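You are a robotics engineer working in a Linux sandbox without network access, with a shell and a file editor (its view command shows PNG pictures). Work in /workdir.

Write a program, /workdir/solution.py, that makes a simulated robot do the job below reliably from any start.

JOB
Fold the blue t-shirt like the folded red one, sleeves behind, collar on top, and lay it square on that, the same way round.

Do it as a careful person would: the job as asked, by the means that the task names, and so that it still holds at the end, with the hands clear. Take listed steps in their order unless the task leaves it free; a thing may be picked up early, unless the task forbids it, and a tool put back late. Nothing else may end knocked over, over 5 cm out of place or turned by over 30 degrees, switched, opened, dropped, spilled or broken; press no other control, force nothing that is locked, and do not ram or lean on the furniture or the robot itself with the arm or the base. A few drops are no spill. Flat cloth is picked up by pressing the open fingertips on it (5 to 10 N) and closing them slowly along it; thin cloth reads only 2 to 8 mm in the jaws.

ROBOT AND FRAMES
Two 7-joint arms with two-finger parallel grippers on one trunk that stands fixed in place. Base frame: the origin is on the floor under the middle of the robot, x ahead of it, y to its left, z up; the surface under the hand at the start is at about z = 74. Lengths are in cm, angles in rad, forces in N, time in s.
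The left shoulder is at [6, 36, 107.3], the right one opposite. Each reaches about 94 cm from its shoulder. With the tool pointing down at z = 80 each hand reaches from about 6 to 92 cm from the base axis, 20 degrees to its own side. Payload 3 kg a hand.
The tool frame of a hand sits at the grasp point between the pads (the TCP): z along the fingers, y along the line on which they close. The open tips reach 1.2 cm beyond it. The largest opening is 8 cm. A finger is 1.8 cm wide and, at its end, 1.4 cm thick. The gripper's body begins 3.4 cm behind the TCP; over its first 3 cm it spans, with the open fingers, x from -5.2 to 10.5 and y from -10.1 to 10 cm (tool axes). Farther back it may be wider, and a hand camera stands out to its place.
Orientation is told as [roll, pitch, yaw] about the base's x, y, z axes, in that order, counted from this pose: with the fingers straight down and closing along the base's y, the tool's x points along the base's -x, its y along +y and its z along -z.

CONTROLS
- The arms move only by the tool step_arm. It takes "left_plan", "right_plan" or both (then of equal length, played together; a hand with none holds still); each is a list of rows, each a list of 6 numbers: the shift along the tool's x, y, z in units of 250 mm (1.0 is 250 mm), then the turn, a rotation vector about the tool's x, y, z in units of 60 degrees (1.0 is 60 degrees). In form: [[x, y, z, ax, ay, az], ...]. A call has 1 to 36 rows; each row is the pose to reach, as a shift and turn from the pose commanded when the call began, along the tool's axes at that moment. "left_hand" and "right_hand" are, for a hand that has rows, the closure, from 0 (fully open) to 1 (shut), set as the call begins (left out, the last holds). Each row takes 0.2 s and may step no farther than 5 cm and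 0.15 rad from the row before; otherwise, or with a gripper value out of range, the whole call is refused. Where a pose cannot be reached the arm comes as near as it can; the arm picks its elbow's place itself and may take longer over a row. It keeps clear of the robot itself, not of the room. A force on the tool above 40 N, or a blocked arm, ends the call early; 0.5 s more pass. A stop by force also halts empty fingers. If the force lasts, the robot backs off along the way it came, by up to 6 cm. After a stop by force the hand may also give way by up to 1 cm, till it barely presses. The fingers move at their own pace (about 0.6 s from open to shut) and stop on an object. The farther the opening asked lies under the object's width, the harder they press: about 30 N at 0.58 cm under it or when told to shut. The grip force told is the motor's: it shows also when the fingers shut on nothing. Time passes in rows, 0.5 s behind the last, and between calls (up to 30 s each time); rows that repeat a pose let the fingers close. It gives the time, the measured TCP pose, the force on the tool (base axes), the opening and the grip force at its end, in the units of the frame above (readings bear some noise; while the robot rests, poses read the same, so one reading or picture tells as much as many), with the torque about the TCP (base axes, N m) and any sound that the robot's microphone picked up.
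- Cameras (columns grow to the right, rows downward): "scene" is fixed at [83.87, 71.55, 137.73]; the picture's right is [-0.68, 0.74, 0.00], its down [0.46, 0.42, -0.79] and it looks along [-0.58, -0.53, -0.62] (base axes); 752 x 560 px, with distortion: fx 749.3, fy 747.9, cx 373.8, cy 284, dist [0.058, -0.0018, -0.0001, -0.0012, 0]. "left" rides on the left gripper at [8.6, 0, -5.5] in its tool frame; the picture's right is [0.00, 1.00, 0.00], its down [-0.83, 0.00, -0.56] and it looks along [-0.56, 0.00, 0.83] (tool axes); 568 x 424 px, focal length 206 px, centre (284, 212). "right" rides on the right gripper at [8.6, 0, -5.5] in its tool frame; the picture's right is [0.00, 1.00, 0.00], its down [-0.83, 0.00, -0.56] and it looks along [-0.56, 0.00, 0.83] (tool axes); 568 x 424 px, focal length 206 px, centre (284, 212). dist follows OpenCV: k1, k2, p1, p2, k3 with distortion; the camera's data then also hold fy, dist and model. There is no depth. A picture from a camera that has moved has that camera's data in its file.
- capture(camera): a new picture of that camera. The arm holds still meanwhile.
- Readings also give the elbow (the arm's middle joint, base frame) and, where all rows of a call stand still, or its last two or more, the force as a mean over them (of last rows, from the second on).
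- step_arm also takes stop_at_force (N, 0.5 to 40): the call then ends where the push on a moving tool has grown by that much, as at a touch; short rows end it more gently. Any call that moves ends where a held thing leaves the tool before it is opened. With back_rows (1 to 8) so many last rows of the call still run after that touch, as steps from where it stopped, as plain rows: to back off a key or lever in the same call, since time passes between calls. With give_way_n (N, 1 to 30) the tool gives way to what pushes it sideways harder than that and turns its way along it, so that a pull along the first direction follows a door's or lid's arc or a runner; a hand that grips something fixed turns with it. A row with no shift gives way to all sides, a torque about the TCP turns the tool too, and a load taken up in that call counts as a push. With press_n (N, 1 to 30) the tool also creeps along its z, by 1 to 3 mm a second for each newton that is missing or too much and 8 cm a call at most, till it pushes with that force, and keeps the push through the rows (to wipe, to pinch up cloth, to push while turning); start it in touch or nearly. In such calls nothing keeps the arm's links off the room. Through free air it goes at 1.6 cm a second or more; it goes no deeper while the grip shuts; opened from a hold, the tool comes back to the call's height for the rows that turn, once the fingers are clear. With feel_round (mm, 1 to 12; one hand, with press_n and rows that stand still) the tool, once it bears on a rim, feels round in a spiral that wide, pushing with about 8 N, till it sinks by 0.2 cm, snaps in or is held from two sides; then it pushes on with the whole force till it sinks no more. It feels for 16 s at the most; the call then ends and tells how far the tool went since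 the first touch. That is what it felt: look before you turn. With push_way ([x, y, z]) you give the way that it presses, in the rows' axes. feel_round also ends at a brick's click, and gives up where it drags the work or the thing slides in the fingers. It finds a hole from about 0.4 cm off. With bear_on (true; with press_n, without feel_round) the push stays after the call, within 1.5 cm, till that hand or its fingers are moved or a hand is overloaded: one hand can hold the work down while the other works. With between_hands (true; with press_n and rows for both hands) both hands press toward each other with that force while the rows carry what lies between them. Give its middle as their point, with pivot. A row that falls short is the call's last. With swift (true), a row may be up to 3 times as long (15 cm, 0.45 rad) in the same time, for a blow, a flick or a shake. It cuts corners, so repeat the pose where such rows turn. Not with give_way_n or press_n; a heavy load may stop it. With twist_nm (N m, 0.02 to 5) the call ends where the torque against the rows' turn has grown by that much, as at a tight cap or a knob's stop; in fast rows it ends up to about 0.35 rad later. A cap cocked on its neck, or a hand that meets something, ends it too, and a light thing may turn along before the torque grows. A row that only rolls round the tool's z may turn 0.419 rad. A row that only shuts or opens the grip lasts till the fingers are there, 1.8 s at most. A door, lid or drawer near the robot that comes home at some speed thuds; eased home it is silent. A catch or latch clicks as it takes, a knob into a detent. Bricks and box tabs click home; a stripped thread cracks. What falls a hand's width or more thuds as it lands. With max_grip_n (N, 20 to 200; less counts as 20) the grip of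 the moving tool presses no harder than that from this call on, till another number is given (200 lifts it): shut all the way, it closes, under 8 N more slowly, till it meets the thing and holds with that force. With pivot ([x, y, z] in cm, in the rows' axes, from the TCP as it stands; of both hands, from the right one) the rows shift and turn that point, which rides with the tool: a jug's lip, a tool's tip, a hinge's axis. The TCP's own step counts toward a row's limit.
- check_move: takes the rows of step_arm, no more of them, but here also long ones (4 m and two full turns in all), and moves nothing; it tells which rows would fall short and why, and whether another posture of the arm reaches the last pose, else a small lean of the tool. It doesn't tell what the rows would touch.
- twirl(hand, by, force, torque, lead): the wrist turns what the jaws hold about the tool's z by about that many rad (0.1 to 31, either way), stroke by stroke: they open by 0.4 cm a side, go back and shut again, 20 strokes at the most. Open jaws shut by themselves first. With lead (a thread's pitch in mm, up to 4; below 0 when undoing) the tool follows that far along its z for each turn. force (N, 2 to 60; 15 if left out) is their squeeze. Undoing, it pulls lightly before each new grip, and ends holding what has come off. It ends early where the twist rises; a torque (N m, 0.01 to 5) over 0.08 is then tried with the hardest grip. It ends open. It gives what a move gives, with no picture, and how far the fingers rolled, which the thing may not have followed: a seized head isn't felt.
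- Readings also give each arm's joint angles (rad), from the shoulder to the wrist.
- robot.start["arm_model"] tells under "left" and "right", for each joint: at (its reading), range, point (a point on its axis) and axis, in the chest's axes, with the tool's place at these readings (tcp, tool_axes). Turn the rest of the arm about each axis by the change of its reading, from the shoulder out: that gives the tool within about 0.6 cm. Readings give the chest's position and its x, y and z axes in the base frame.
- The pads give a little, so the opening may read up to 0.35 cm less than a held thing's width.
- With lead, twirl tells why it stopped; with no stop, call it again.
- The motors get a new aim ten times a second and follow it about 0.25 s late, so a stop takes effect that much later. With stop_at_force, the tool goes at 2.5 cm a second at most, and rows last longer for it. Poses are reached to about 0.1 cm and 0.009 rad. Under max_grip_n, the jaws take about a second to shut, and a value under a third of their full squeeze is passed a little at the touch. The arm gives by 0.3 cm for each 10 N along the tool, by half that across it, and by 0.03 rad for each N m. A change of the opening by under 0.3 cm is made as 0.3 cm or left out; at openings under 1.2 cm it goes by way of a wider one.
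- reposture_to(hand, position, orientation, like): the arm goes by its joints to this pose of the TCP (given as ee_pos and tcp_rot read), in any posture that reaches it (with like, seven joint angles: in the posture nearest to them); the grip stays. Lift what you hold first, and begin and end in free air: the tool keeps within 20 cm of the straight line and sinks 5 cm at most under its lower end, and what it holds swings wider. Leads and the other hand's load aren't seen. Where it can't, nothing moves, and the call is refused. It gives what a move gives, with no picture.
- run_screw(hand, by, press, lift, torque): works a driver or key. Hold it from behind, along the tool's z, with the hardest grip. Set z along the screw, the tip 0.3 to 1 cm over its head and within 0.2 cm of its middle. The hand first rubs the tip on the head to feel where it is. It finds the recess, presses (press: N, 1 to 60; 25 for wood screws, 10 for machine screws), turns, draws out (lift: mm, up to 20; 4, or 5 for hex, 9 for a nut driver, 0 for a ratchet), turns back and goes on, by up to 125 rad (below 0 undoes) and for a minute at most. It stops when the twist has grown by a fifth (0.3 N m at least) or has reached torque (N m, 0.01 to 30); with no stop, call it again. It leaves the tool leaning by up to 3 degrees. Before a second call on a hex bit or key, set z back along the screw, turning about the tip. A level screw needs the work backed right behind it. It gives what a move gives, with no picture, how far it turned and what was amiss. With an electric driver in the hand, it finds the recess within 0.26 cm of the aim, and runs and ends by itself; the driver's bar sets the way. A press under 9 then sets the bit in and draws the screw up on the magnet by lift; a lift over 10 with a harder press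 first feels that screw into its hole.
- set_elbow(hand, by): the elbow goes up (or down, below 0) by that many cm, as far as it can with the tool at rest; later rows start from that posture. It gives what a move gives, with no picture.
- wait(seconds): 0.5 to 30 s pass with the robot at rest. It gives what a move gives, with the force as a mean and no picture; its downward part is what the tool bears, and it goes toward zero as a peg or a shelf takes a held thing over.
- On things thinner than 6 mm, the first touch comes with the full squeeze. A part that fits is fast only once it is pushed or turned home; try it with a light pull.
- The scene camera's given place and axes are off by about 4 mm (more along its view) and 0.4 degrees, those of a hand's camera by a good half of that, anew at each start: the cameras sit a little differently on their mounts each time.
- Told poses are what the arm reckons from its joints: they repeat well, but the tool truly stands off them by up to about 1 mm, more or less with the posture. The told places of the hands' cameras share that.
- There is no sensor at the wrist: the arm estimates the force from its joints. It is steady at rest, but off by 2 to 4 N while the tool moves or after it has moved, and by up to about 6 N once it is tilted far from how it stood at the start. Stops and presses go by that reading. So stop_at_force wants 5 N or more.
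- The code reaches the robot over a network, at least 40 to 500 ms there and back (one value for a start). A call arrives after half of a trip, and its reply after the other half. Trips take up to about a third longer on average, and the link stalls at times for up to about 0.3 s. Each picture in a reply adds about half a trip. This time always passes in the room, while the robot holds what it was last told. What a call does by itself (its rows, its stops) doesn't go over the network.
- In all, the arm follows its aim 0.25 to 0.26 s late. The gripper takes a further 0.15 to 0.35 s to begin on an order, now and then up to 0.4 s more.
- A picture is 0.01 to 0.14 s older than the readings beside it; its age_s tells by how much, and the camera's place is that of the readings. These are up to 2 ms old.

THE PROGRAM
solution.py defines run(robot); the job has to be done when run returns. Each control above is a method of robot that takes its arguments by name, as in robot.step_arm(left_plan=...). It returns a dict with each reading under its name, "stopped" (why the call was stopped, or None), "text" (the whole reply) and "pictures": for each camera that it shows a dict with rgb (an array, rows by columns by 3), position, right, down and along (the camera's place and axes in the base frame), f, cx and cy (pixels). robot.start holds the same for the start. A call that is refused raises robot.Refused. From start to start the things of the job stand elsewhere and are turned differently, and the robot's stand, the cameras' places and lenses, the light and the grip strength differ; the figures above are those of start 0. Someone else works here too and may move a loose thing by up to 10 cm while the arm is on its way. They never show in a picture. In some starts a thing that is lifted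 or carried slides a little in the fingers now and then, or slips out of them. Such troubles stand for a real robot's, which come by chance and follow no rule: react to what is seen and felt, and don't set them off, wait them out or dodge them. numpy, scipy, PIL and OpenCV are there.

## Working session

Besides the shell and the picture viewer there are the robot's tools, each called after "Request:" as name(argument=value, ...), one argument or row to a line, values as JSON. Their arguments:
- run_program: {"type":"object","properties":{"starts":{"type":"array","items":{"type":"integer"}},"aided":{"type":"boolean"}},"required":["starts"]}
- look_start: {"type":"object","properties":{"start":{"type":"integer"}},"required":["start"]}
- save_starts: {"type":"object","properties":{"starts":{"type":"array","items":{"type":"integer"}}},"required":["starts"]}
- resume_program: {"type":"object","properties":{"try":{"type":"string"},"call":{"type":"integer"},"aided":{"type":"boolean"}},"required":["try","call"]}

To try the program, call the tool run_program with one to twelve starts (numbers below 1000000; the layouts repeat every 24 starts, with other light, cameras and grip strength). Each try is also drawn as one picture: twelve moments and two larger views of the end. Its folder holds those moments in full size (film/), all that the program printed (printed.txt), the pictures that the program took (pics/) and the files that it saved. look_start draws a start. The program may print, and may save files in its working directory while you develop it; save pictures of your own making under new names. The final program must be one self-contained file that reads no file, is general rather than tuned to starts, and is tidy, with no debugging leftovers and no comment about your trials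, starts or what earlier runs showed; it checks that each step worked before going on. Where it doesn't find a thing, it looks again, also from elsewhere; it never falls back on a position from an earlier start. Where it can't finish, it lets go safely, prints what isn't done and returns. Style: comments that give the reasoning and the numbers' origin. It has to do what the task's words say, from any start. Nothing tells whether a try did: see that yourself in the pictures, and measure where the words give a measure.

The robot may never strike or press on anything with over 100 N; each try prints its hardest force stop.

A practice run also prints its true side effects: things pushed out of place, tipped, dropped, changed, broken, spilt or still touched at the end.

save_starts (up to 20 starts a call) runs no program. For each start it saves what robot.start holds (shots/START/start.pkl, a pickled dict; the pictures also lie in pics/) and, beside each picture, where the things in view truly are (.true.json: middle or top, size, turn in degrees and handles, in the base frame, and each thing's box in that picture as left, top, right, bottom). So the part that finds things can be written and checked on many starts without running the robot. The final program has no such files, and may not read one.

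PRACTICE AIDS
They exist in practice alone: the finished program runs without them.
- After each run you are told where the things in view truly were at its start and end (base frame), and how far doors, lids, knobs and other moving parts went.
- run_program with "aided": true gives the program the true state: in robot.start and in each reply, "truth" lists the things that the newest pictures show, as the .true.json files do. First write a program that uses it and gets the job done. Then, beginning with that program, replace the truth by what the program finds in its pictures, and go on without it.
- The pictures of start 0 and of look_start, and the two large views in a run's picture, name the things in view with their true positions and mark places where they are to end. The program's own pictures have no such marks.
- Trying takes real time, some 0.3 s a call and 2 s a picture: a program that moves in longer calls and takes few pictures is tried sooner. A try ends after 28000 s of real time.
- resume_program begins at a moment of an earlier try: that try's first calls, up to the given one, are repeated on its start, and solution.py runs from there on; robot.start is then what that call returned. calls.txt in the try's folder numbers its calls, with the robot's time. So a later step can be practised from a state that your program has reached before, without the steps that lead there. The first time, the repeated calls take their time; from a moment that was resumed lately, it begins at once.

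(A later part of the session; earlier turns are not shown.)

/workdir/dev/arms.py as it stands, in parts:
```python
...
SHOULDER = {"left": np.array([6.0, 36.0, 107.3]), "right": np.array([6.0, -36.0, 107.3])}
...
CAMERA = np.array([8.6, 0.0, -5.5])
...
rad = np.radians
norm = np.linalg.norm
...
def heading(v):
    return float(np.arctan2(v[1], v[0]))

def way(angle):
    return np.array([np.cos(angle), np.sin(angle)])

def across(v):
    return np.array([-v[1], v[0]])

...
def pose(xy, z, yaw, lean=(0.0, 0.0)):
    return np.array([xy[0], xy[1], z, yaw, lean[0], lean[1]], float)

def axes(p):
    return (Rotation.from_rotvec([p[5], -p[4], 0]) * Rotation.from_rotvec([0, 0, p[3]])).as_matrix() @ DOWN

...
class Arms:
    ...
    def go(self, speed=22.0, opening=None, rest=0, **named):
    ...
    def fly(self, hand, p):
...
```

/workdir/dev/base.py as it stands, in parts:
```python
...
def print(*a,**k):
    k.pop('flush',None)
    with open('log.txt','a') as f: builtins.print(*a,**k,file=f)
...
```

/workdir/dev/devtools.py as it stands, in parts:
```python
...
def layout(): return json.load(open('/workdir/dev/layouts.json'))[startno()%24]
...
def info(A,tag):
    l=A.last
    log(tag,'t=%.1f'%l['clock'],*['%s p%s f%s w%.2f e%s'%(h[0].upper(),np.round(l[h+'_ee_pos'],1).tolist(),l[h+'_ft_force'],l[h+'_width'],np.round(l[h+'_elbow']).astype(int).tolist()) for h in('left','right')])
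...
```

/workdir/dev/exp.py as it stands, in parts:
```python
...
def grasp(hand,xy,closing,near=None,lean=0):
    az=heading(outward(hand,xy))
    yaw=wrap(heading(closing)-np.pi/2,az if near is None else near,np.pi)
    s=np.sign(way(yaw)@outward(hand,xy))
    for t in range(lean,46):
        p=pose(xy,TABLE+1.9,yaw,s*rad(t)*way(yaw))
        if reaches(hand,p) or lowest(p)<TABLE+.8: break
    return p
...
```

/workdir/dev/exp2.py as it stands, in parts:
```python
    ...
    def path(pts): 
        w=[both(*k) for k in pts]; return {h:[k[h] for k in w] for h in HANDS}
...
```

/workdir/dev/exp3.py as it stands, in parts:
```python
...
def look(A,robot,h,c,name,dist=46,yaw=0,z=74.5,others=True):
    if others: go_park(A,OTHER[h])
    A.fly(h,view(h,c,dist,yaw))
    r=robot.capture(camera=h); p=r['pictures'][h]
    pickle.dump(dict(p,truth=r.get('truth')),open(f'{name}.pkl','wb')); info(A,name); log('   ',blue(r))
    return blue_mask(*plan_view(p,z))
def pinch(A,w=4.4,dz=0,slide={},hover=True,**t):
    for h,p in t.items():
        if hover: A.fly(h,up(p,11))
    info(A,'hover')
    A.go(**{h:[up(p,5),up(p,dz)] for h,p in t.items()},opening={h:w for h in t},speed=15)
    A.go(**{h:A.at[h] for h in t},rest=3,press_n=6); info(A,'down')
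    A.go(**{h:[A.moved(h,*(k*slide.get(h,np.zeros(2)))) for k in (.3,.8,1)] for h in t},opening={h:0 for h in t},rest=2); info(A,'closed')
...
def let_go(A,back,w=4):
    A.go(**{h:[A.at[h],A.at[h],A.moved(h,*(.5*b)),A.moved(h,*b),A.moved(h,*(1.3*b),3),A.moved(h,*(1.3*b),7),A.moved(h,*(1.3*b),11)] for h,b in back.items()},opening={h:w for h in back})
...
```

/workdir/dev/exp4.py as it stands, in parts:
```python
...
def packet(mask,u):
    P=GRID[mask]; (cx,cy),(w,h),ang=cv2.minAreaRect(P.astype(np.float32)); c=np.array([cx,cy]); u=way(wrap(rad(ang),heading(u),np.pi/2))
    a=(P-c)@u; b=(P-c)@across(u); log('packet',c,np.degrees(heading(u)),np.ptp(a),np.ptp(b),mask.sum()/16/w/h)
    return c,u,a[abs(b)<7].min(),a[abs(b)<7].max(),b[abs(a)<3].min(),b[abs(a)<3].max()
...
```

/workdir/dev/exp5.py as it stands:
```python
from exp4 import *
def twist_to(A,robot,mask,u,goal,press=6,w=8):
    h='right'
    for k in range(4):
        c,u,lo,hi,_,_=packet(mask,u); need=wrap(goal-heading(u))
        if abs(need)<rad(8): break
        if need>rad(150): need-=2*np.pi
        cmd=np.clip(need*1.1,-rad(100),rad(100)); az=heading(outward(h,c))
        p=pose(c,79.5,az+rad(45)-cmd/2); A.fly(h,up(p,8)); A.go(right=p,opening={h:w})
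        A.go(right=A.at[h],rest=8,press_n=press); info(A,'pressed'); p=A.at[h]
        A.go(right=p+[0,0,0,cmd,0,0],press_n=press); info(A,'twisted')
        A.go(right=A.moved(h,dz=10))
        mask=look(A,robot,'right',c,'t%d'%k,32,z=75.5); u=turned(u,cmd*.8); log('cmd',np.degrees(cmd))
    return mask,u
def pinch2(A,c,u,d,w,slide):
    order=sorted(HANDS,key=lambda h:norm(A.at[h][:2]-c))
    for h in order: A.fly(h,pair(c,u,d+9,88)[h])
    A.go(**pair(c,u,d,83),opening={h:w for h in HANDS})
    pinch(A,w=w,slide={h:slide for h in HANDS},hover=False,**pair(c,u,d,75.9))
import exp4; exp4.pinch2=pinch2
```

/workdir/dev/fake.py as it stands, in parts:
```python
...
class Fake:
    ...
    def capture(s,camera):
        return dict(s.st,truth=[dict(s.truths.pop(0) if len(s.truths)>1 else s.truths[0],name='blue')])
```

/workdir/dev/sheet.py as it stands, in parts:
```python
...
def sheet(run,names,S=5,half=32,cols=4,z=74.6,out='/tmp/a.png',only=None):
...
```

```bash
cd /workdir; cat runs/013_start5/log.txt; cat runs/013_start5/calls.txt | cut -c1-110 | tail -70; python3 dev/sheet.py 013 c1,t0,t1,t2,t3,d1,d2 "cols=4,S=7,half=25,z=77"; ls runs/013_start5 runs/013_start5/film
```

```text
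c1 t=172.6 L p[42.0, 36.0, 106.0] f[-1.0, 0.4, -1.3] w3.77 e[-4, 36, 138] R p[66.5, 8.0, 99.0] f[-0.4, 0.2, -0.4] w3.79 e[29, -20, 124]
    {'name': 'blue t-shirt', 'centre': [64.5, 8.5, 75.3], 'corners': [[54.9, 17.8, 74.8], [54.9, -0.7, 75.8], [75.8, -0.6, 74.9], [75.7, 17.7, 75.0]], 'top_z': 78.5, 'own_corners': [[73.3, 5.3, 75.4], [72.2, 12.0, 76.1], [67.9, 12.0, 75.0], [66.9, 4.6, 75.8]], 'lies_open': 0.29, 'neck': [76.8, 8.3, 74.2]}
packet [65.6, 7.9] 0.0 22.25 18.75 0.91
pressed t=180.7 L p[42.0, 36.0, 106.0] f[-1.0, 0.9, -1.3] w3.77 e[-4, 36, 138] R p[65.6, 7.9, 77.4] f[1.0, 1.1, 1.4] w8.01 e[31, -18, 118]
twisted t=184.0 L p[42.0, 36.0, 106.0] f[-1.7, 0.6, -0.3] w3.77 e[-4, 36, 138] R p[65.6, 7.9, 76.2] f[1.8, 0.2, 5.4] w7.99 e[29, -14, 116]
t0 t=186.9 L p[42.1, 36.0, 106.0] f[-1.6, 0.1, -0.9] w3.77 e[-4, 36, 138] R p[66.1, 7.9, 99.0] f[1.2, 1.4, 1.3] w8.01 e[29, -20, 124]
    {'name': 'blue t-shirt', 'centre': [66.1, 9.2, 75.2], 'corners': [[54.6, 15.3, 76.2], [61.7, -4.5, 74.8], [78.6, 1.9, 75.1], [71.3, 21.4, 75.1]], 'top_z': 78.2, 'own_corners': [[65.9, -0.2, 75.4], [71.6, 2.6, 75.8], [70.4, 7.0, 75.1], [63.3, 5.8, 75.8]], 'lies_open': 0.29, 'neck': [70.3, -2.5, 74.2]}
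cmd -100.0
packet [66.5, 8.2] -68.91 23.01 17.55 0.92
pressed t=194.2 L p[42.0, 36.0, 106.0] f[-1.2, -0.7, -1.3] w3.77 e[-4, 36, 138] R p[66.5, 8.2, 77.0] f[1.0, 0.6, 0.1] w8.01 e[32, -18, 116]
twisted t=197.4 L p[42.0, 36.0, 106.0] f[-1.3, -0.6, -1.3] w3.77 e[-4, 36, 138] R p[66.5, 8.3, 76.4] f[1.6, 1.2, 6.8] w8.01 e[29, -15, 115]
t1 t=200.4 L p[42.1, 36.0, 106.0] f[-0.8, -0.5, -1.1] w3.77 e[-4, 36, 138] R p[67.0, 8.2, 98.9] f[0.7, 0.9, -1.8] w8.01 e[29, -20, 123]
    {'name': 'blue t-shirt', 'centre': [67.7, 8.6, 75.2], 'corners': [[54.1, 13.2, 74.9], [60.3, -3.9, 75.0], [79.8, 3.1, 75.3], [74.0, 20.2, 75.9]], 'top_z': 78.3, 'own_corners': [[58.5, 9.0, 75.4], [61.2, 2.9, 75.9], [65.4, 4.1, 75.2], [64.4, 11.5, 75.6]], 'lies_open': 0.29, 'neck': [56.2, 4.6, 74.2]}
cmd -100.0
packet [66.5, 8.4] -160.35 23.04 18.18 0.9
pressed t=206.8 L p[42.0, 36.0, 106.0] f[-0.4, -0.2, -1.2] w3.77 e[-4, 36, 138] R p[66.4, 8.4, 77.3] f[1.6, 1.8, 0.7] w8.01 e[32, -18, 116]
twisted t=208.0 L p[42.0, 36.0, 106.0] f[-0.3, 0.0, -0.8] w3.77 e[-4, 36, 138] R p[66.5, 8.4, 76.5] f[1.2, 0.9, 0.0] w8.01 e[31, -17, 116]
t2 t=211.6 L p[42.0, 36.0, 106.0] f[-0.3, 0.5, -0.7] w3.77 e[-4, 36, 138] R p[66.9, 8.4, 99.0] f[0.2, 0.6, -1.4] w8.01 e[29, -20, 123]
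    {'name': 'blue t-shirt', 'centre': [67.7, 8.5, 75.1], 'corners': [[54.3, 13.6, 74.8], [59.7, -3.8, 75.0], [79.6, 2.5, 75.2], [73.7, 20.1, 76.4]], 'top_z': 77.8, 'own_corners': [[58.6, 9.4, 75.3], [60.9, 3.1, 75.8], [65.2, 4.0, 75.1], [64.5, 11.7, 75.8]], 'lies_open': 0.29, 'neck': [56.0, 5.0, 74.2]}
cmd -21.62
packet [66.4, 8.2] -162.32 23.14 17.96 0.92
pressed t=218.2 L p[42.0, 36.0, 106.0] f[-0.5, 0.0, -1.1] w3.77 e[-4, 36, 138] R p[66.3, 8.2, 77.1] f[0.7, 0.8, 1.4] w8.01 e[32, -18, 116]
twisted t=219.6 L p[42.0, 36.0, 106.0] f[-0.4, 0.1, -1.1] w3.77 e[-4, 36, 138] R p[66.4, 8.2, 76.7] f[0.4, 0.8, 0.9] w8.01 e[31, -17, 116]
t3 t=223.2 L p[42.0, 36.0, 106.0] f[-1.2, 0.0, -0.7] w3.77 e[-4, 36, 138] R p[66.8, 8.2, 99.0] f[0.2, 1.1, -0.7] w8.01 e[29, -20, 123]
    {'name': 'blue t-shirt', 'centre': [67.7, 8.4, 75.1], 'corners': [[54.3, 13.7, 74.8], [59.5, -3.7, 75.0], [79.5, 2.2, 75.2], [73.9, 19.9, 76.4]], 'top_z': 77.7, 'own_corners': [[58.6, 9.4, 75.3], [60.8, 3.1, 75.8], [65.1, 4.0, 75.1], [64.6, 11.6, 75.8]], 'lies_open': 0.29, 'neck': [55.9, 5.1, 74.2]}
cmd -19.45
packet [66.3, 8.1] -163.52 23.17 18.06 0.92
hover t=231.7 L p[75.1, 17.2, 83.0] f[-0.4, 1.4, -1.2] w4.39 e[34, 35, 124] R p[78.6, 5.2, 83.0] f[-1.6, 1.4, 0.8] w4.40 e[36, -24, 112]
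down t=234.2 L p[75.1, 17.3, 76.2] f[-1.5, 3.3, 5.3] w4.39 e[36, 35, 120] R p[78.7, 5.0, 77.0] f[-0.4, 4.8, 10.3] w4.35 e[36, -24, 109]
closed t=235.8 L p[73.3, 16.8, 76.3] f[-0.1, 2.6, 6.9] w0.59 e[36, 35, 121] R p[76.7, 4.4, 76.6] f[2.4, 2.2, 4.2] w0.19 e[36, -25, 112]
packet up t=239.0 L p[58.6, 12.8, 105.6] f[0.4, -0.9, -0.9] w0.59 e[14, 33, 139] R p[62.3, 0.0, 105.3] f[0.4, 2.0, -0.4] w0.19 e[24, -30, 134]
over pile t=242.6 L p[83.5, -15.3, 104.8] f[-0.9, 4.0, -0.2] w0.54 e[35, 21, 112] R p[84.2, -28.4, 104.6] f[0.0, 1.1, -0.2] w0.19 e[35, -37, 122]
on pile t=247.6 L p[63.5, -16.0, 80.4] f[-1.1, 2.4, 1.0] w0.53 e[28, 16, 120] R p[64.2, -29.4, 80.2] f[0.0, 1.2, 0.8] w0.19 e[30, -41, 129]
d1 t=257.2 L p[42.0, 36.0, 106.0] f[-1.8, -0.4, -0.7] w4.42 e[-4, 36, 138] R p[76.1, -22.1, 100.8] f[1.0, 0.7, -0.6] w4.40 e[33, -31, 125]
    {'name': 'blue t-shirt', 'centre': [73.4, -22.2, 77.5], 'corners': [[61.7, -14.4, 77.9], [67.7, -32.9, 79.1], [87.3, -33.3, 79.2], [86.3, -14.9, 74.5]], 'top_z': 81.7, 'own_corners': [[74.1, -11.9, 75.1], [76.4, -28.0, 78.3], [82.5, -30.2, 78.8], [76.6, -19.6, 74.5]], 'lies_open': 0.34, 'neck': [85.6, -18.4, 74.6]}
packet [73.7, -23.7] 10.3 21.82 22.92 0.79
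hover t=258.9 L p[42.0, 35.9, 106.0] f[-2.3, -0.8, -0.7] w4.42 e[-4, 36, 138] R p[75.3, -32.7, 91.1] f[0.6, 1.7, 0.3] w4.40 e[31, -34, 128]
down t=261.7 L p[42.0, 36.0, 106.0] f[-2.6, -0.6, -0.3] w4.42 e[-4, 36, 138] R p[75.3, -32.7, 80.1] f[2.0, 2.0, 3.8] w4.40 e[34, -34, 123]
closed t=263.3 L p[42.0, 36.0, 106.0] f[-2.5, -0.4, 0.1] w4.42 e[-4, 36, 138] R p[75.0, -30.8, 80.1] f[-0.3, -2.4, 3.0] w0.32 e[34, -34, 124]
dragged t=264.9 L p[42.0, 36.0, 106.0] f[-1.8, -1.0, 0.9] w4.42 e[-4, 36, 138] R p[73.9, -38.4, 80.8] f[0.4, 2.0, -0.6] w0.32 e[34, -36, 125]
d2 t=269.1 L p[42.0, 36.0, 106.0] f[-2.9, 0.0, -0.9] w4.42 e[-4, 36, 138] R p[76.5, -31.1, 100.8] f[1.0, 0.9, -1.0] w4.33 e[32, -34, 126]
    {'name': 'blue t-shirt', 'centre': [73.4, -25.4, 77.7], 'corners': [[65.4, -33.5, 79.3], [85.8, -40.8, 78.6], [83.9, -15.4, 75.5], [70.7, -10.5, 74.7]], 'top_z': 81.0, 'own_corners': [[73.4, -11.9, 75.7], [76.6, -28.2, 78.3], [82.3, -35.6, 79.2], [76.6, -19.7, 74.5]], 'lies_open': 0.4, 'neck': [86.0, -23.7, 75.3]}
64 133.9 s step_arm
65 135.5 s step_arm
66 137.9 s step_arm
67 140.3 s step_arm
68 141.8 s reposture_to
69 141.9 s capture
70 145.3 s reposture_to
71 148.8 s reposture_to
72 151.7 s reposture_to
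73 153.0 s step_arm
74 154.2 s step_arm
75 155.6 s step_arm
76 157.2 s step_arm
77 158.4 s step_arm
78 162.0 s step_arm
79 164.8 s step_arm
80 168.1 s reposture_to
81 171.6 s reposture_to
82 171.7 s capture
83 172.6 s reposture_to
84 172.7 s capture
85 176.6 s reposture_to
86 178.3 s step_arm
87 180.7 s step_arm
88 184.0 s step_arm
89 185.2 s step_arm
90 186.9 s reposture_to
91 186.9 s capture
92 190.8 s reposture_to
93 191.8 s step_arm
94 194.2 s step_arm
95 197.4 s step_arm
96 198.8 s step_arm
97 200.4 s reposture_to
98 200.5 s capture
99 203.5 s reposture_to
100 204.4 s step_arm
101 206.8 s step_arm
102 208.0 s step_arm
103 209.2 s step_arm
104 211.6 s reposture_to
105 211.7 s capture
106 214.7 s reposture_to
107 215.8 s step_arm
108 218.2 s step_arm
109 219.6 s step_arm
110 220.8 s step_arm
111 223.2 s reposture_to
112 223.3 s capture
113 227.2 s reposture_to
114 230.0 s reposture_to
115 231.7 s step_arm
116 232.9 s step_arm
117 234.2 s step_arm
118 235.8 s step_arm
119 239.0 s step_arm
120 242.6 s step_arm
121 247.6 s step_arm
122 250.4 s step_arm
123 253.0 s reposture_to
124 257.2 s reposture_to
125 257.3 s capture
126 258.9 s reposture_to
127 260.3 s step_arm
128 261.7 s step_arm
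129 263.3 s step_arm
130 264.9 s step_arm
131 267.4 s step_arm
132 269.1 s reposture_to
133 269.2 s capture
runs/013_start5:
c1.pkl
calls.txt
d1.pkl
d2.pkl
film
film.png
log.txt
pics
printed.txt
solution.py
t0.pkl
t1.pkl
t2.pkl
t3.pkl

runs/013_start5/film:
00_82s.png
01_96s.png
02_109s.png
03_116s.png
04_129s.png
05_145s.png
06_162s.png
07_181s.png
08_203s.png
09_215s.png
10_243s.png
11_269s.png
```

View /tmp/a.png

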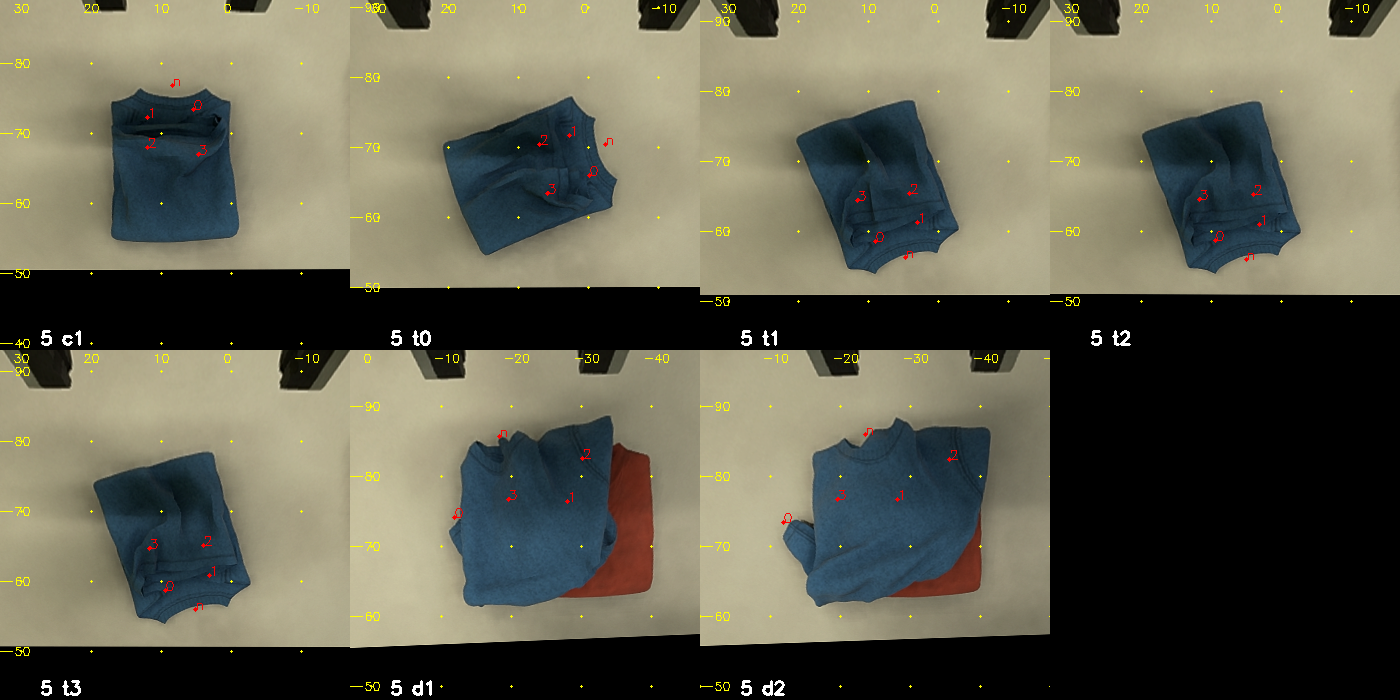

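View /workdir/start0/pics/000_scene.png

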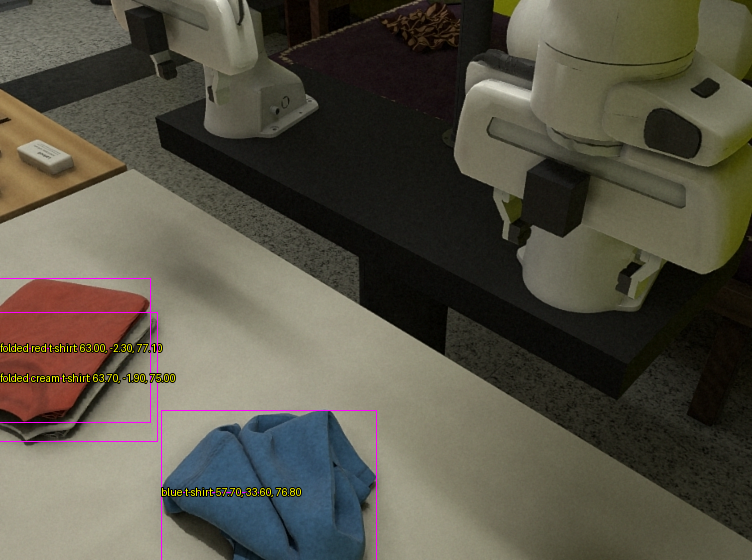

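```bash
cd /workdir; python3 - <<'E'
import json,sys,numpy as np
sys.path.insert(0,'dev')
from arms import *
L=json.load(open('dev/layouts.json'))
print(L[0])
for i,l in enumerate(L):
    c=np.array(l['pile'][:2]); u=way(rad(l['yaw'])); v=across(u); S=SHOULDER['left'][:2]
    f=lambda a,b:'%3.0f'%norm(c+a*u+b*v-S)
    print('%2d e%d wall%3d pile(%3.0f,%4.0f) yaw%4.0f | NL %s NR %s FL %s FR %s C %s | near edge-e %3.0f left edge y %3.0f room %3.0f'%(i,l['edge'],l['wall'],*c,l['yaw'],f(-11.4,9.4),f(-11.4,-9.4),f(11.4,9.4),f(11.4,-9.4),f(0,0),c[0]-11.4-l['edge'],c[1]+11.5*abs(u[1])+9.5*abs(u[0]),l['wall']-(c[1]+11.5*abs(u[1])+9.5*abs(u[0]))))
E
sed -n 25,82p runs/011_start5/calls.txt | tr '\n' ';'; cat runs/011_start5/log.txt | cut -c1-200
```

```text
{'edge': 30, 'wall': 84, 'pile': [63.0, -2.3, 77.1], 'yaw': 27.0, 'blue': [57.7, 33.6, 76.8]}
 0 e30 wall 84 pile( 63,  -2) yaw  27 | NL  55 NR  73 FL  68 FR  83 C  69 | near edge-e  22 left edge y  11 room  73
 1 e30 wall 64 pile( 63, -28) yaw -13 | NL  71 NR  83 FL  91 FR 100 C  86 | near edge-e  22 left edge y -16 room  80
 2 e30 wall 64 pile( 65, -18) yaw -29 | NL  67 NR  72 FL  89 FR  93 C  80 | near edge-e  24 left edge y  -4 room  68
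 3 e40 wall 54 pile( 59, -35) yaw -19 | NL  74 NR  86 FL  94 FR 103 C  89 | near edge-e   7 left edge y -23 room  77
 4 e40 wall 54 pile( 61, -30) yaw  22 | NL  74 NR  92 FL  82 FR  99 C  86 | near edge-e   9 left edge y -17 room  71
 5 e40 wall 59 pile( 74, -31) yaw   2 | NL  81 NR  96 FL  97 FR 110 C  95 | near edge-e  22 left edge y -21 room  80
 6 e30 wall 54 pile( 60, -26) yaw  -1 | NL  67 NR  82 FL  84 FR  96 C  82 | near edge-e  18 left edge y -16 room  70
 7 e40 wall 54 pile( 66, -38) yaw   2 | NL  81 NR  97 FL  96 FR 110 C  95 | near edge-e  15 left edge y -28 room  82
 8 e45 wall 69 pile( 63, -24) yaw  15 | NL  69 NR  87 FL  81 FR  97 C  83 | near edge-e   7 left edge y -12 room  81
 9 e40 wall 54 pile( 68, -34) yaw  26 | NL  82 NR 101 FL  89 FR 106 C  94 | near edge-e  17 left edge y -21 room  75
10 e35 wall 59 pile( 54, -26) yaw  27 | NL  67 NR  86 FL  72 FR  90 C  78 | near edge-e   7 left edge y -12 room  71
11 e40 wall 54 pile( 65, -32) yaw -26 | NL  76 NR  84 FL  97 FR 104 C  90 | near edge-e  13 left edge y -18 room  72
12 e40 wall 54 pile( 75, -28) yaw -23 | NL  80 NR  87 FL 102 FR 108 C  94 | near edge-e  23 left edge y -15 room  69
13 e35 wall 54 pile( 58, -34) yaw  31 | NL  77 NR  96 FL  79 FR  98 C  87 | near edge-e  11 left edge y -19 room  73
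14 e40 wall 54 pile( 74, -28) yaw   8 | NL  79 NR  95 FL  94 FR 108 C  93 | near edge-e  23 left edge y -17 room  71
15 e35 wall 59 pile( 56, -23) yaw  26 | NL  66 NR  85 FL  72 FR  90 C  77 | near edge-e  10 left edge y -10 room  69
16 e35 wall 59 pile( 61, -25) yaw  -1 | NL  68 NR  83 FL  85 FR  97 C  83 | near edge-e  15 left edge y -16 room  75
17 e30 wall 54 pile( 57, -28) yaw   0 | NL  67 NR  83 FL  83 FR  96 C  82 | near edge-e  16 left edge y -18 room  72
18 e40 wall 54 pile( 72, -36) yaw -13 | NL  83 NR  95 FL 102 FR 112 C  97 | near edge-e  20 left edge y -24 room  78
19 e30 wall 54 pile( 50, -36) yaw  11 | NL  72 NR  90 FL  81 FR  97 C  84 | near edge-e   8 left edge y -25 room  79
20 e40 wall 54 pile( 75, -26) yaw  -4 | NL  78 NR  91 FL  97 FR 107 C  93 | near edge-e  24 left edge y -16 room  70
21 e35 wall 59 pile( 70, -20) yaw -20 | NL  71 NR  79 FL  93 FR  99 C  85 | near edge-e  23 left edge y  -7 room  66
22 e35 wall 54 pile( 50, -33) yaw   1 | NL  68 NR  85 FL  81 FR  96 C  82 | near edge-e   4 left edge y -23 room  77
23 e45 wall 59 pile( 79, -26) yaw   3 | NL  81 NR  95 FL  99 FR 111 C  96 | near edge-e  22 left edge y -16 room  75
25 59.7 s step_arm;26 61.3 s step_arm;27 64.4 s step_arm;28 66.4 s step_arm;29 70.2 s step_arm;30 71.0 s step_arm;31 74.6 s step_arm;32 78.8 s reposture_to;33 82.2 s reposture_to;34 82.3 s capture;35 83.2 s reposture_to;36 83.3 s capture;37 86.8 s reposture_to;38 88.2 s step_arm;39 89.6 s step_arm;40 91.2 s step_arm;41 93.1 s step_arm;42 95.5 s step_arm;43 98.4 s reposture_to;44 98.5 s capture;45 100.5 s reposture_to;46 102.0 s step_arm;47 103.4 s step_arm;48 105.0 s step_arm;49 107.0 s step_arm;50 109.4 s step_arm;51 111.7 s reposture_to;52 111.8 s capture;53 115.8 s reposture_to;54 118.0 s reposture_to;55 119.4 s step_arm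;56 120.8 s step_arm;57 122.4 s step_arm;58 124.4 s step_arm;59 127.0 s step_arm;60 129.0 s reposture_to;61 129.1 s capture;62 131.0 s reposture_to;63 132.5 s step_arm;64 133.9 s step_arm;65 135.5 s step_arm;66 137.9 s step_arm;67 140.3 s step_arm;68 141.8 s reposture_to;69 141.9 s capture;70 145.3 s reposture_to;71 148.8 s reposture_to;72 151.7 s reposture_to;73 153.0 s step_arm;74 154.2 s step_arm;75 155.6 s step_arm;76 157.2 s step_arm;77 158.4 s step_arm;78 162.0 s step_arm;79 164.8 s step_arm;80 168.1 s reposture_to;81 171.6 s reposture_to;82 171.7 s capture;wall 3962.7
a3 t=83.2 L p[68.5, 11.0, 112.6] f[0.1, 0.0, -1.2] w4.00 e[28, 28, 130] R p[42.0, -36.0, 106.0] f[0.5, -0.1, -0.7] w4.03 e[-4, -36, 138]
    {'name': 'blue t-shirt', 'centre': [68.2, 8.4, 74.5], 'corners': [[45.9, 22.2, 75.2], [45.9, -7.4, 75.5], [83.1, -8.3, 74.8], [81.7, 27.2, 77.2]], 'top_z': 77.3, 'own_corners': [[46.3, -7.6, 74.6]
fit [87.9, 8.5] 1.13 111
hover t=86.8 L p[47.2, 22.4, 87.0] f[-1.3, -0.8, 0.9] w4.00 e[16, 33, 138] R p[42.0, -36.0, 106.0] f[1.2, 1.6, -1.2] w4.03 e[-4, -36, 138]
down t=89.6 L p[47.2, 22.4, 75.5] f[-2.1, 0.6, 3.5] w3.71 e[25, 30, 133] R p[42.0, -36.0, 106.0] f[1.6, 1.9, -0.5] w4.03 e[-4, -36, 138]
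closed t=91.2 L p[47.4, 20.7, 75.5] f[-0.8, 1.7, 4.1] w0.31 e[25, 29, 133] R p[42.0, -36.0, 106.0] f[1.5, 1.5, -0.6] w4.03 e[-4, -36, 138]
folded t=93.1 L p[47.0, 12.6, 76.8] f[-1.0, -0.2, 2.2] w0.29 e[22, 22, 132] R p[42.0, -36.0, 106.0] f[1.5, 1.5, 0.0] w4.03 e[-4, -36, 138]
b1l t=98.4 L p[70.0, 11.0, 108.5] f[0.5, -0.4, 0.3] w3.79 e[30, 27, 128] R p[42.0, -36.0, 106.0] f[1.1, 0.2, -0.4] w4.03 e[-4, -36, 138]
    {'name': 'blue t-shirt', 'centre': [67.7, 8.2, 74.6], 'corners': [[45.2, 16.8, 74.2], [45.4, -7.0, 75.4], [82.8, -8.2, 74.8], [79.3, 28.1, 76.1]], 'top_z': 77.8, 'own_corners': [[45.8, -7.2, 74.5]
fit [87.5, 9.1] 1.33 89
hover t=100.5 L p[73.8, 25.9, 87.0] f[-1.9, 0.6, -0.5] w3.79 e[32, 32, 127] R p[42.0, -36.0, 106.0] f[0.9, 0.4, 0.6] w4.03 e[-4, -36, 138]
down t=103.4 L p[73.9, 25.9, 75.6] f[-2.3, 0.3, 5.3] w3.79 e[35, 31, 121] R p[42.0, -36.0, 106.0] f[0.7, 0.3, 0.9] w4.03 e[-4, -36, 138]
closed t=105.0 L p[74.0, 24.2, 75.6] f[-2.2, 2.4, 5.5] w0.48 e[35, 31, 121] R p[42.0, -36.0, 106.0] f[1.6, 0.6, 1.1] w4.03 e[-4, -36, 138]
folded t=107.0 L p[76.0, 12.3, 76.7] f[-1.4, -0.5, -0.4] w0.44 e[35, 22, 110] R p[42.0, -36.0, 106.0] f[0.0, 0.8, 0.1] w4.03 e[-4, -36, 138]
b2l t=111.7 L p[68.4, 8.6, 108.6] f[-1.0, -0.1, 0.3] w3.76 e[28, 27, 129] R p[42.0, -36.0, 106.0] f[1.0, 0.4, 0.1] w4.03 e[-4, -36, 138]
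    {'name': 'blue t-shirt', 'centre': [68.1, 6.1, 74.6], 'corners': [[45.7, 16.8, 75.1], [45.4, -7.0, 75.4], [82.8, -8.3, 74.8], [86.1, 17.8, 75.0]], 'top_z': 77.7, 'own_corners': [[45.7, -7.3, 74.5]
fit [87.5, 8.6] 0.95 80
hover t=118.0 L p[42.0, 36.0, 106.0] f[0.1, 1.3, -1.2] w3.76 e[-4, 36, 138] R p[50.8, -6.7, 86.9] f[1.6, 1.7, -0.1] w4.03 e[20, -27, 135]
down t=120.8 L p[42.0, 36.0, 106.0] f[0.4, 0.9, -1.0] w3.76 e[-4, 36, 138] R p[50.8, -6.7, 75.5] f[-0.8, 0.6, 5.0] w3.72 e[26, -23, 130]
closed t=122.4 L p[42.0, 36.0, 106.0] f[0.5, 0.8, -1.0] w3.76 e[-4, 36, 138] R p[50.9, -5.0, 75.5] f[1.0, -0.3, 6.3] w0.31 e[26, -22, 129]
folded t=124.4 L p[42.0, 36.0, 106.0] f[0.2, 0.8, -0.9] w3.76 e[-4, 36, 138] R p[50.3, 3.1, 76.7] f[1.7, 0.1, 0.9] w0.31 e[24, -16, 126]
b1r t=129.0 L p[42.0, 36.0, 106.0] f[0.0, 0.3, -0.6] w3.76 e[-4, 36, 138] R p[64.8, 5.3, 108.7] f[-0.1, 1.7, 0.6] w3.81 e[27, -22, 128]
    {'name': 'blue t-shirt', 'centre': [67.5, 6.3, 74.7], 'corners': [[45.7, 16.7, 75.1], [45.5, -1.2, 75.2], [79.8, -9.9, 74.7], [86.3, 17.4, 75.0]], 'top_z': 77.6, 'own_corners': [[45.3, 2.4, 75.4],
fit [88.0, 9.2] -1.39 54
hover t=131.0 L p[42.0, 35.9, 106.0] f[0.2, 0.4, -0.6] w3.76 e[-4, 36, 138] R p[71.6, -9.7, 86.9] f[0.6, 1.6, -1.0] w3.81 e[31, -26, 126]
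down t=133.9 L p[42.0, 36.0, 106.0] f[-0.9, -0.2, 0.2] w3.76 e[-4, 36, 138] R p[71.6, -9.7, 75.7] f[0.9, -0.1, 4.9] w3.81 e[34, -25, 120]
closed t=135.5 L p[42.0, 36.0, 106.0] f[-0.9, 0.0, -0.1] w3.76 e[-4, 36, 138] R p[71.6, -8.0, 75.7] f[1.5, -1.9, 6.3] w0.27 e[34, -24, 119]
folded t=137.9 L p[42.0, 36.0, 106.0] f[-1.4, -0.6, -0.3] w3.76 e[-4, 36, 138] R p[73.5, 8.2, 76.8] f[0.5, 0.9, 0.2] w0.27 e[31, -15, 110]
b2r t=141.8 L p[42.0, 36.0, 106.0] f[-0.8, 0.0, -0.9] w3.76 e[-4, 36, 138] R p[62.9, 9.8, 108.6] f[0.7, 1.0, -0.2] w3.77 e[26, -20, 128]
    {'name': 'blue t-shirt', 'centre': [67.9, 8.7, 74.8], 'corners': [[45.7, 16.7, 75.0], [45.1, -0.7, 74.4], [85.6, -1.1, 74.6], [86.8, 17.1, 75.0]], 'top_z': 78.1, 'own_corners': [[45.5, 4.7, 75.1],
strip [66.0, 8.6] [1.0, 0.0] -20.9 21.79 -9.72 9.46
hover t=153.0 L p[45.7, 14.2, 83.0] f[0.0, 1.5, -1.9] w3.76 e[19, 28, 136] R p[45.9, 2.2, 83.0] f[0.9, 0.8, -0.6] w3.77 e[25, -27, 133]
down t=155.6 L p[45.8, 14.2, 75.9] f[0.3, 3.1, 4.4] w3.76 e[24, 25, 132] R p[46.0, 2.3, 75.9] f[-0.2, -1.6, 5.3] w3.76 e[29, -26, 128]
closed t=157.2 L p[47.4, 14.2, 75.9] f[-2.5, 0.4, 3.7] w0.27 e[24, 25, 132] R p[47.6, 2.4, 75.9] f[-1.3, 2.2, 5.1] w0.31 e[30, -26, 128]
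halved t=162.0 L p[70.9, 14.9, 77.0] f[-0.6, 1.0, -1.0] w0.27 e[33, 27, 123] R p[71.2, 2.5, 77.0] f[0.6, 1.6, 2.0] w0.29 e[36, -26, 117]
c1 t=171.6 L p[42.0, 36.0, 106.0] f[-0.8, 0.2, -1.3] w3.77 e[-4, 36, 138] R p[65.5, 8.6, 98.9] f[0.5, -1.2, -0.3] w3.79 e[28, -20, 125]
    {'name': 'blue t-shirt', 'centre': [64.5, 8.5, 75.3], 'corners': [[54.9, 17.8, 74.8], [54.9, -0.7, 75.8], [75.8, -0.6, 74.9], [75.7, 17.7, 75.0]], 'top_z': 78.5, 'own_corners': [[73.3, 5.3, 75.4],
packet [65.6, 7.9] 0.0 22.25 18.75 0.9
pressed t=180.4 L p[42.0, 36.0, 106.0] f[-0.7, -0.2, -1.2] w3.77 e[-4, 36, 138] R p[65.6, 7.9, 78.4] f[1.4, 2.3, 1.0] w8.01 e[31, -18, 118]
twisted t=185.8 L p[42.0, 36.0, 106.0] f[-0.6, 0.2, -0.2] w3.77 e[-4, 36, 138] R p[65.6, 7.9, 76.3] f[0.9, -1.1, 3.8] w7.99 e[27, -12, 115]
c2 t=188.6 L p[42.1, 36.0, 106.0] f[-2.6, 0.5, -1.3] w3.77 e[-4, 36, 138] R p[66.1, 7.9, 98.9] f[1.6, 0.7, -1.5] w8.01 e[29, -20, 124]
    {'name': 'blue t-shirt', 'centre': [66.4, 8.8, 75.2], 'corners': [[56.6, -1.7, 74.8], [74.7, -3.2, 75.1], [76.2, 17.5, 75.7], [58.6, 18.8, 75.7]], 'top_z': 78.2, 'own_corners': [[61.8, 0.6, 75.4],
packet [66.3, 7.4] 175.17 17.4 22.62 0.94
STOP Refused('it found no way there; nothing moved') ['         ~^^^^^^^^^', '    m,u,z0=flip_lay(A,robot,m,u,24 if n==5 else 9)', '  File "/workdir/dev/exp4.py", line 61, in flip_lay', '    ~~~~~~^^^
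at stop t=188.6 L p[42.1, 36.0, 106.0] f[-2.6, 0.5, -1.3] w3.77 e[-4, 36, 138] R p[66.1, 7.9, 98.9] f[1.6, 0.7, -1.5] w8.01 e[29, -20, 124]
```

```bash
cd /workdir; ls runs/007_start1/*.pkl runs/008_start1/*.pkl runs/009_start1/*.pkl runs/010_start1/*.pkl; python3 dev/sheet.py 007 a2 "cols=6,S=4,half=30,out='/tmp/a1.png'"; python3 dev/sheet.py 010 a2 "cols=6,S=4,half=30,out='/tmp/a2.png'"; python3 dev/sheet.py 010 a3 "cols=6,S=4,half=30,out='/tmp/a3.png'"; python3 -c "
import cv2,numpy as np
cv2.imwrite('/tmp/a.png',np.vstack([cv2.imread('/tmp/a%d.png'%i) for i in (1,2,3)]))"
```

```text
runs/007_start1/a1.pkl
runs/007_start1/a2.pkl
runs/007_start1/a3.pkl
runs/008_start1/a1.pkl
runs/008_start1/a2.pkl
runs/009_start1/a1.pkl
runs/009_start1/a2.pkl
runs/009_start1/a3.pkl
runs/010_start1/a1.pkl
runs/010_start1/a2.pkl
runs/010_start1/a3.pkl
runs/010_start1/b1l.pkl
runs/010_start1/b1r.pkl
runs/010_start1/b2l.pkl
runs/010_start1/b2r.pkl
runs/010_start1/c1.pkl
runs/010_start1/d1.pkl
```

View /tmp/a.png

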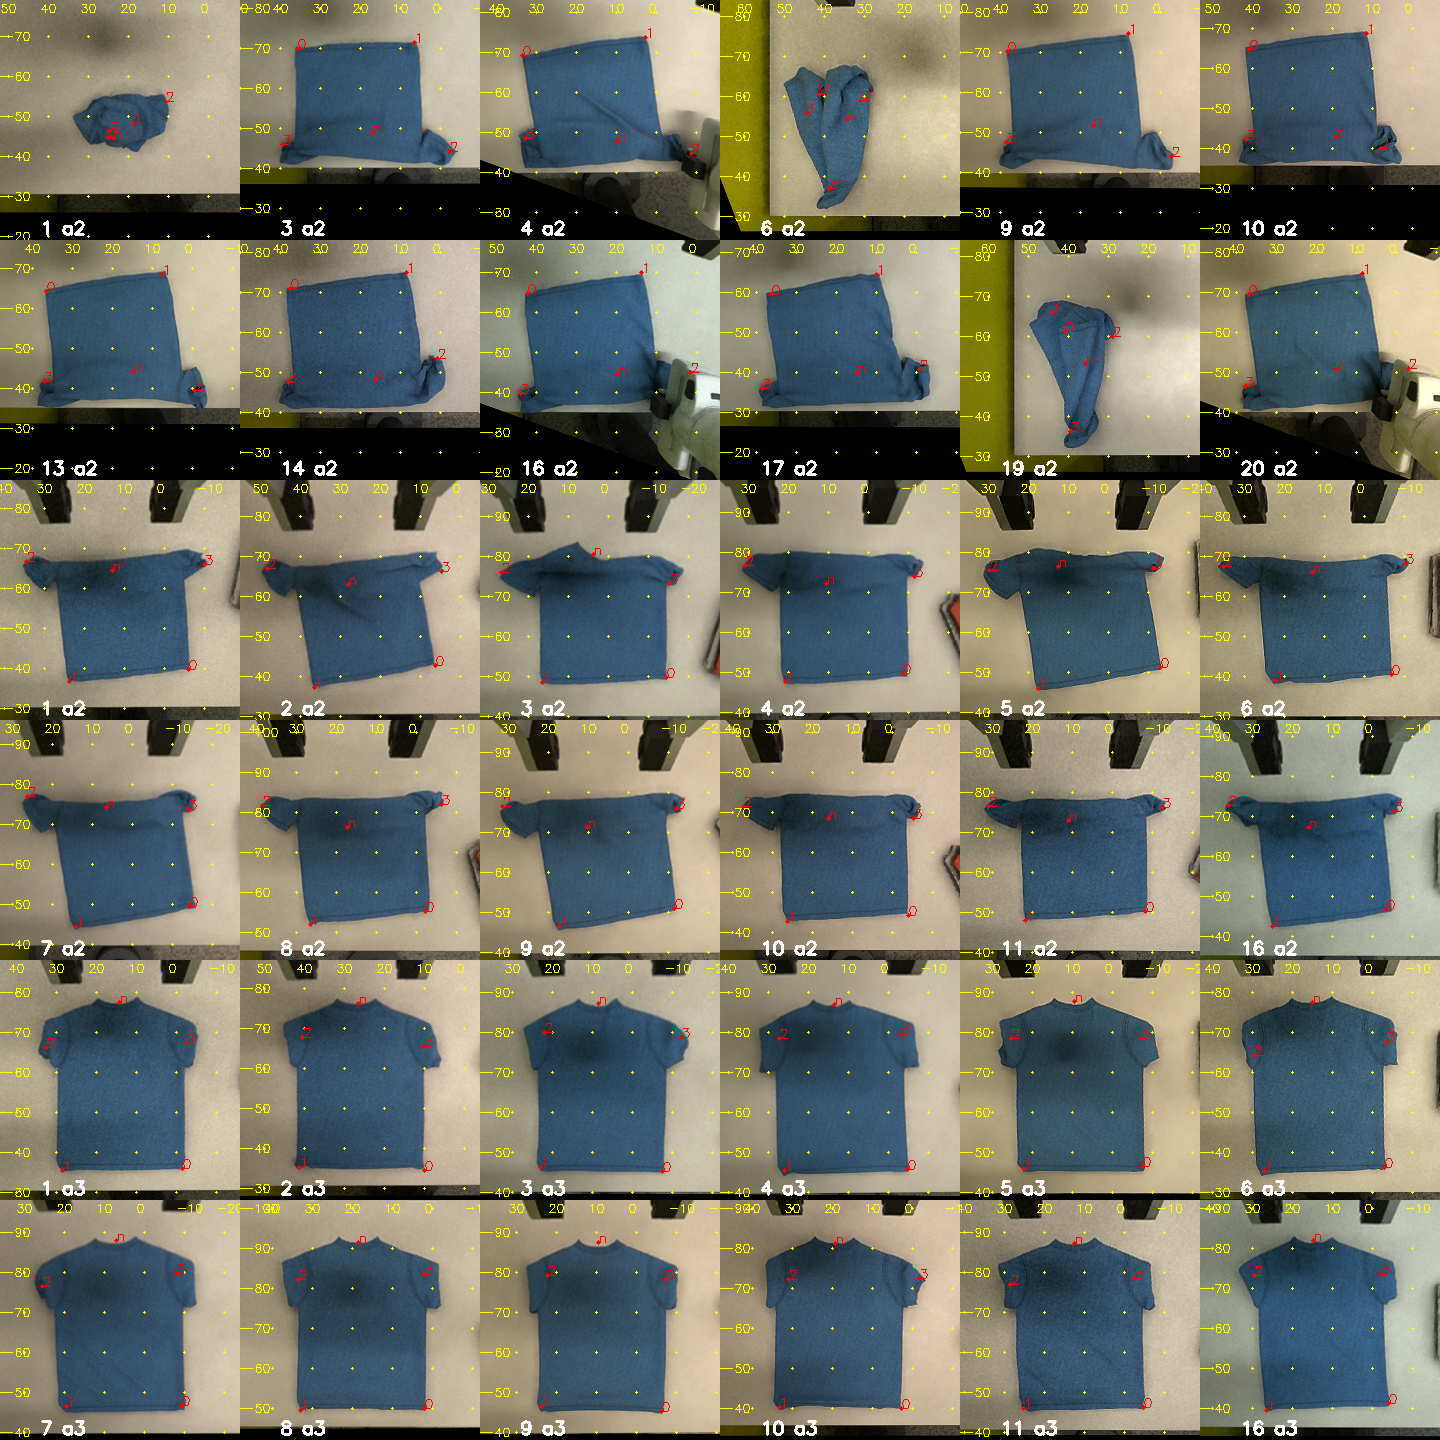

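```bash
cd /workdir; cat > dev/exp6.py <<'E'
from exp5 import *
def watch(A,robot,h,name):
    r=robot.capture(camera=h); p=r['pictures'][h]; cv2.imwrite(name+'.png',p['rgb'][...,::-1])
def eye_at(h,eye,target):
    d=np.asarray(target,float)-eye; yaw=heading(d); lean=np.arctan2(norm(d[:2]),-d[2])-rad(20)
    p=pose((0,0),0,yaw,lean*way(yaw)); p[:3]=eye-axes(p)@CAMERA; return p
def deep(A,h,edge,inward,z0,w=5,tilt=10,out=.7,near=None):
    g=grasp(h,edge+inward*(w/2-out),inward,near); g[2]=z0+2.2; g[4:]+=rad(tilt)*inward*-1*-1
    # fingers lean inward: the outer finger is the lower one
    g[4:]-=2*rad(tilt)*inward*0
    pinch(A,w=w,dz=0,slide={h:inward*(w/2-.2)},**{h:g})
def side_drag(A,robot,mask,u,lift,w,tilt):
    L=layout(); pa=rad(L['yaw']); pu=way(pa); pc=np.array(L['pile'][:2]); h='right'
    c,u,lo,hi,rt,lt=packet(mask,u); l=across(u); mid=c+u*(lo+hi)/2
    A.fly('left',eye_at('left',np.array([44,4,100.]),[72,-20,78]))
    deep(A,h,mid+l*rt,l,74,w=w,tilt=tilt); p=A.at[h]; held=w-.9
    yaw=p[3]+pa-heading(u); Q=lambda b,z:pose(pc+across(pu)*b,z,yaw)
    A.go(right=[pose(p[:2]-l*2,74+lift*.6,p[3]),Q(16,74+lift)],speed=12); watch(A,robot,'left','w0'); info(A,'w0')
    A.go(right=Q(8,74+lift),speed=12); watch(A,robot,'left','w1')
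    A.go(right=Q(1,74+lift),speed=12); watch(A,robot,'left','w2')
    A.go(right=[Q(-5,82.5),Q(rt+held-.5,81)],speed=12,rest=1); watch(A,robot,'left','w3'); info(A,'dragged'); let_go(A,{h:-across(pu)*1.5},w)
    watch(A,robot,'left','w4')
    return look(A,robot,'right',pc,'d2',34,z=79.7,yaw=pa)
E
cat > dev/wsheet.py <<'E'
import sys,glob,cv2,numpy as np,subprocess
d=sorted(glob.glob('/workdir/runs/%s_*'%sys.argv[1]))[0]
ims=[cv2.imread(f) for f in sorted(glob.glob(d+'/w*.png'))]
ims=[np.clip(i[20:320,60:508]*(150/np.percentile(i,75)),0,255).astype(np.uint8) for i in ims]
for n in sys.argv[2].split(','):
    subprocess.run(['python3','/workdir/dev/sheet.py',sys.argv[1],n,'cols=1,S=8,half=28,z=%s'%(sys.argv[3] if len(sys.argv)>3 else 79.5)])
    ims.append(cv2.imread('/tmp/a.png')[74:374])
while len(ims)%3: ims.append(np.zeros_like(ims[0]))
cv2.imwrite('/tmp/a.png',np.vstack([np.hstack(ims[i:i+3]) for i in range(0,len(ims),3)]))
E
python3 - <<'E'
import sys; sys.path.insert(0,'/workdir/dev')
from arms import *
p=pose((0,0),0,0,(0,rad(10))); R=axes(p); print(R[:,2],R[:,1])
E
cat > solution.py <<'E'
import sys; sys.path.insert(0,'/workdir/dev')
from exp6 import *
@guard
def run(A,robot):
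    m=look(A,robot,'right',(66,8),'c1',32,z=75.5)
    side_drag(A,robot,m,np.array([1.,0]),10,5,10)
E
```

```text
[ 0.          0.17364818 -0.98480775] [0.         0.98480775 0.17364818]
```

Request:
resume_program(
  try="011_start5",
  call=82,
  aided=true,
)

```text
start 5: the program ran to its end; ended at 178 s after 6 calls; force stops 0; side effects: none; picture: runs/014_start5/film.png
truly, at the start (base frame, cm): blue t-shirt middle [69.5, 9.6, 76.8], its own corners (two of the hem, then the upper outer ends) [[65.8, 6.0, 74.2], [67.0, 12.0, 74.2], [62.9, 13.4, 75.0], [72.0, 3.1, 74.1]], the middle of its top edge [75.0, 12.4, 75.5], 20% lying open; folded red t-shirt middle [73.7, -31.2, 77.1], turned -88.0 degrees; folded cream t-shirt middle [74.7, -30.7, 75.0], turned -90.0 degrees
truly, at the end (base frame, cm): blue t-shirt middle [64.5, 8.5, 75.3], its own corners (two of the hem, then the upper outer ends) [[73.3, 5.3, 75.4], [72.2, 12.0, 76.1], [67.9, 12.0, 75.0], [66.9, 4.6, 75.8]], the middle of its top edge [76.8, 8.3, 74.2], 29% lying open; folded red t-shirt middle [73.7, -31.2, 77.1], turned -88.0 degrees; folded cream t-shirt middle [74.7, -30.7, 75.0], turned -90.0 degrees
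refused left [ 51.7  -2.6 101.2  -0.7   0.5  -0.4]
refused right [65.6  1.  87.2  0.   0.   0.2]
```

```bash
cd /workdir; cat runs/014_start5/log.txt | cut -c1-400
```

```text
c1 t=172.6 L p[42.0, 36.0, 106.0] f[-0.7, 0.2, -1.3] w3.77 e[-4, 36, 138] R p[66.5, 8.0, 99.0] f[-0.8, 0.0, -0.6] w3.79 e[29, -20, 124]
    {'name': 'blue t-shirt', 'centre': [64.5, 8.5, 75.3], 'corners': [[54.9, 17.8, 74.8], [54.9, -0.7, 75.8], [75.8, -0.6, 74.9], [75.7, 17.7, 75.0]], 'top_z': 78.5, 'own_corners': [[73.3, 5.3, 75.4], [72.2, 12.0, 76.1], [67.9, 12.0, 75.0], [66.9, 4.6, 75.8]], 'lies_open': 0.29, 'neck': [76.8, 8.3, 74.2]}
packet [65.6, 7.9] 0.0 22.25 18.75 0.9
at stop t=178.1 L p[51.8, -2.6, 101.1] f[-0.6, -0.1, -2.1] w3.77 e[15, 29, 138] R p[66.2, 5.0, 93.9] f[0.9, 2.8, -1.7] w3.79 e[35, -32, 121]
```

```bash
cd /workdir; python3 - <<'E'
s=open('dev/exp6.py').read()
s=s.replace("    A.fly('left',eye_at('left',np.array([44,4,100.]),[72,-20,78]))\n","")
s=s.replace("speed=12); watch(A,robot,'left','w0')","speed=12); A.fly('left',eye_at('left',np.array([46,10,98.]),[72,-17,78])); watch(A,robot,'left','w0')")
open('dev/exp6.py','w').write(s)
E
```

```text
(no output)
```

Request:
resume_program(
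  try="011_start5",
  call=82,
  aided=true,
)

```text
start 5: the program ran to its end; ended at 196 s after 20 calls; force stops 0; side effects: none; picture: runs/015_start5/film.png
truly, at the start (base frame, cm): blue t-shirt middle [69.5, 9.6, 76.8], its own corners (two of the hem, then the upper outer ends) [[65.8, 6.0, 74.2], [67.0, 12.0, 74.2], [62.9, 13.4, 75.0], [72.0, 3.1, 74.1]], the middle of its top edge [75.0, 12.4, 75.5], 20% lying open; folded red t-shirt middle [73.7, -31.2, 77.1], turned -88.0 degrees; folded cream t-shirt middle [74.7, -30.7, 75.0], turned -90.0 degrees
truly, at the end (base frame, cm): blue t-shirt middle [72.6, -30.8, 79.4], its own corners (two of the hem, then the upper outer ends) [[81.4, -34.5, 79.3], [80.4, -26.5, 80.3], [76.0, -26.9, 79.2], [74.9, -34.7, 79.6]], the middle of its top edge [84.5, -31.1, 78.3], 29% lying open; folded red t-shirt middle [73.8, -31.4, 77.1], turned -87.0 degrees; folded cream t-shirt middle [74.8, -30.8, 75.0], turned -90.0 degrees
```

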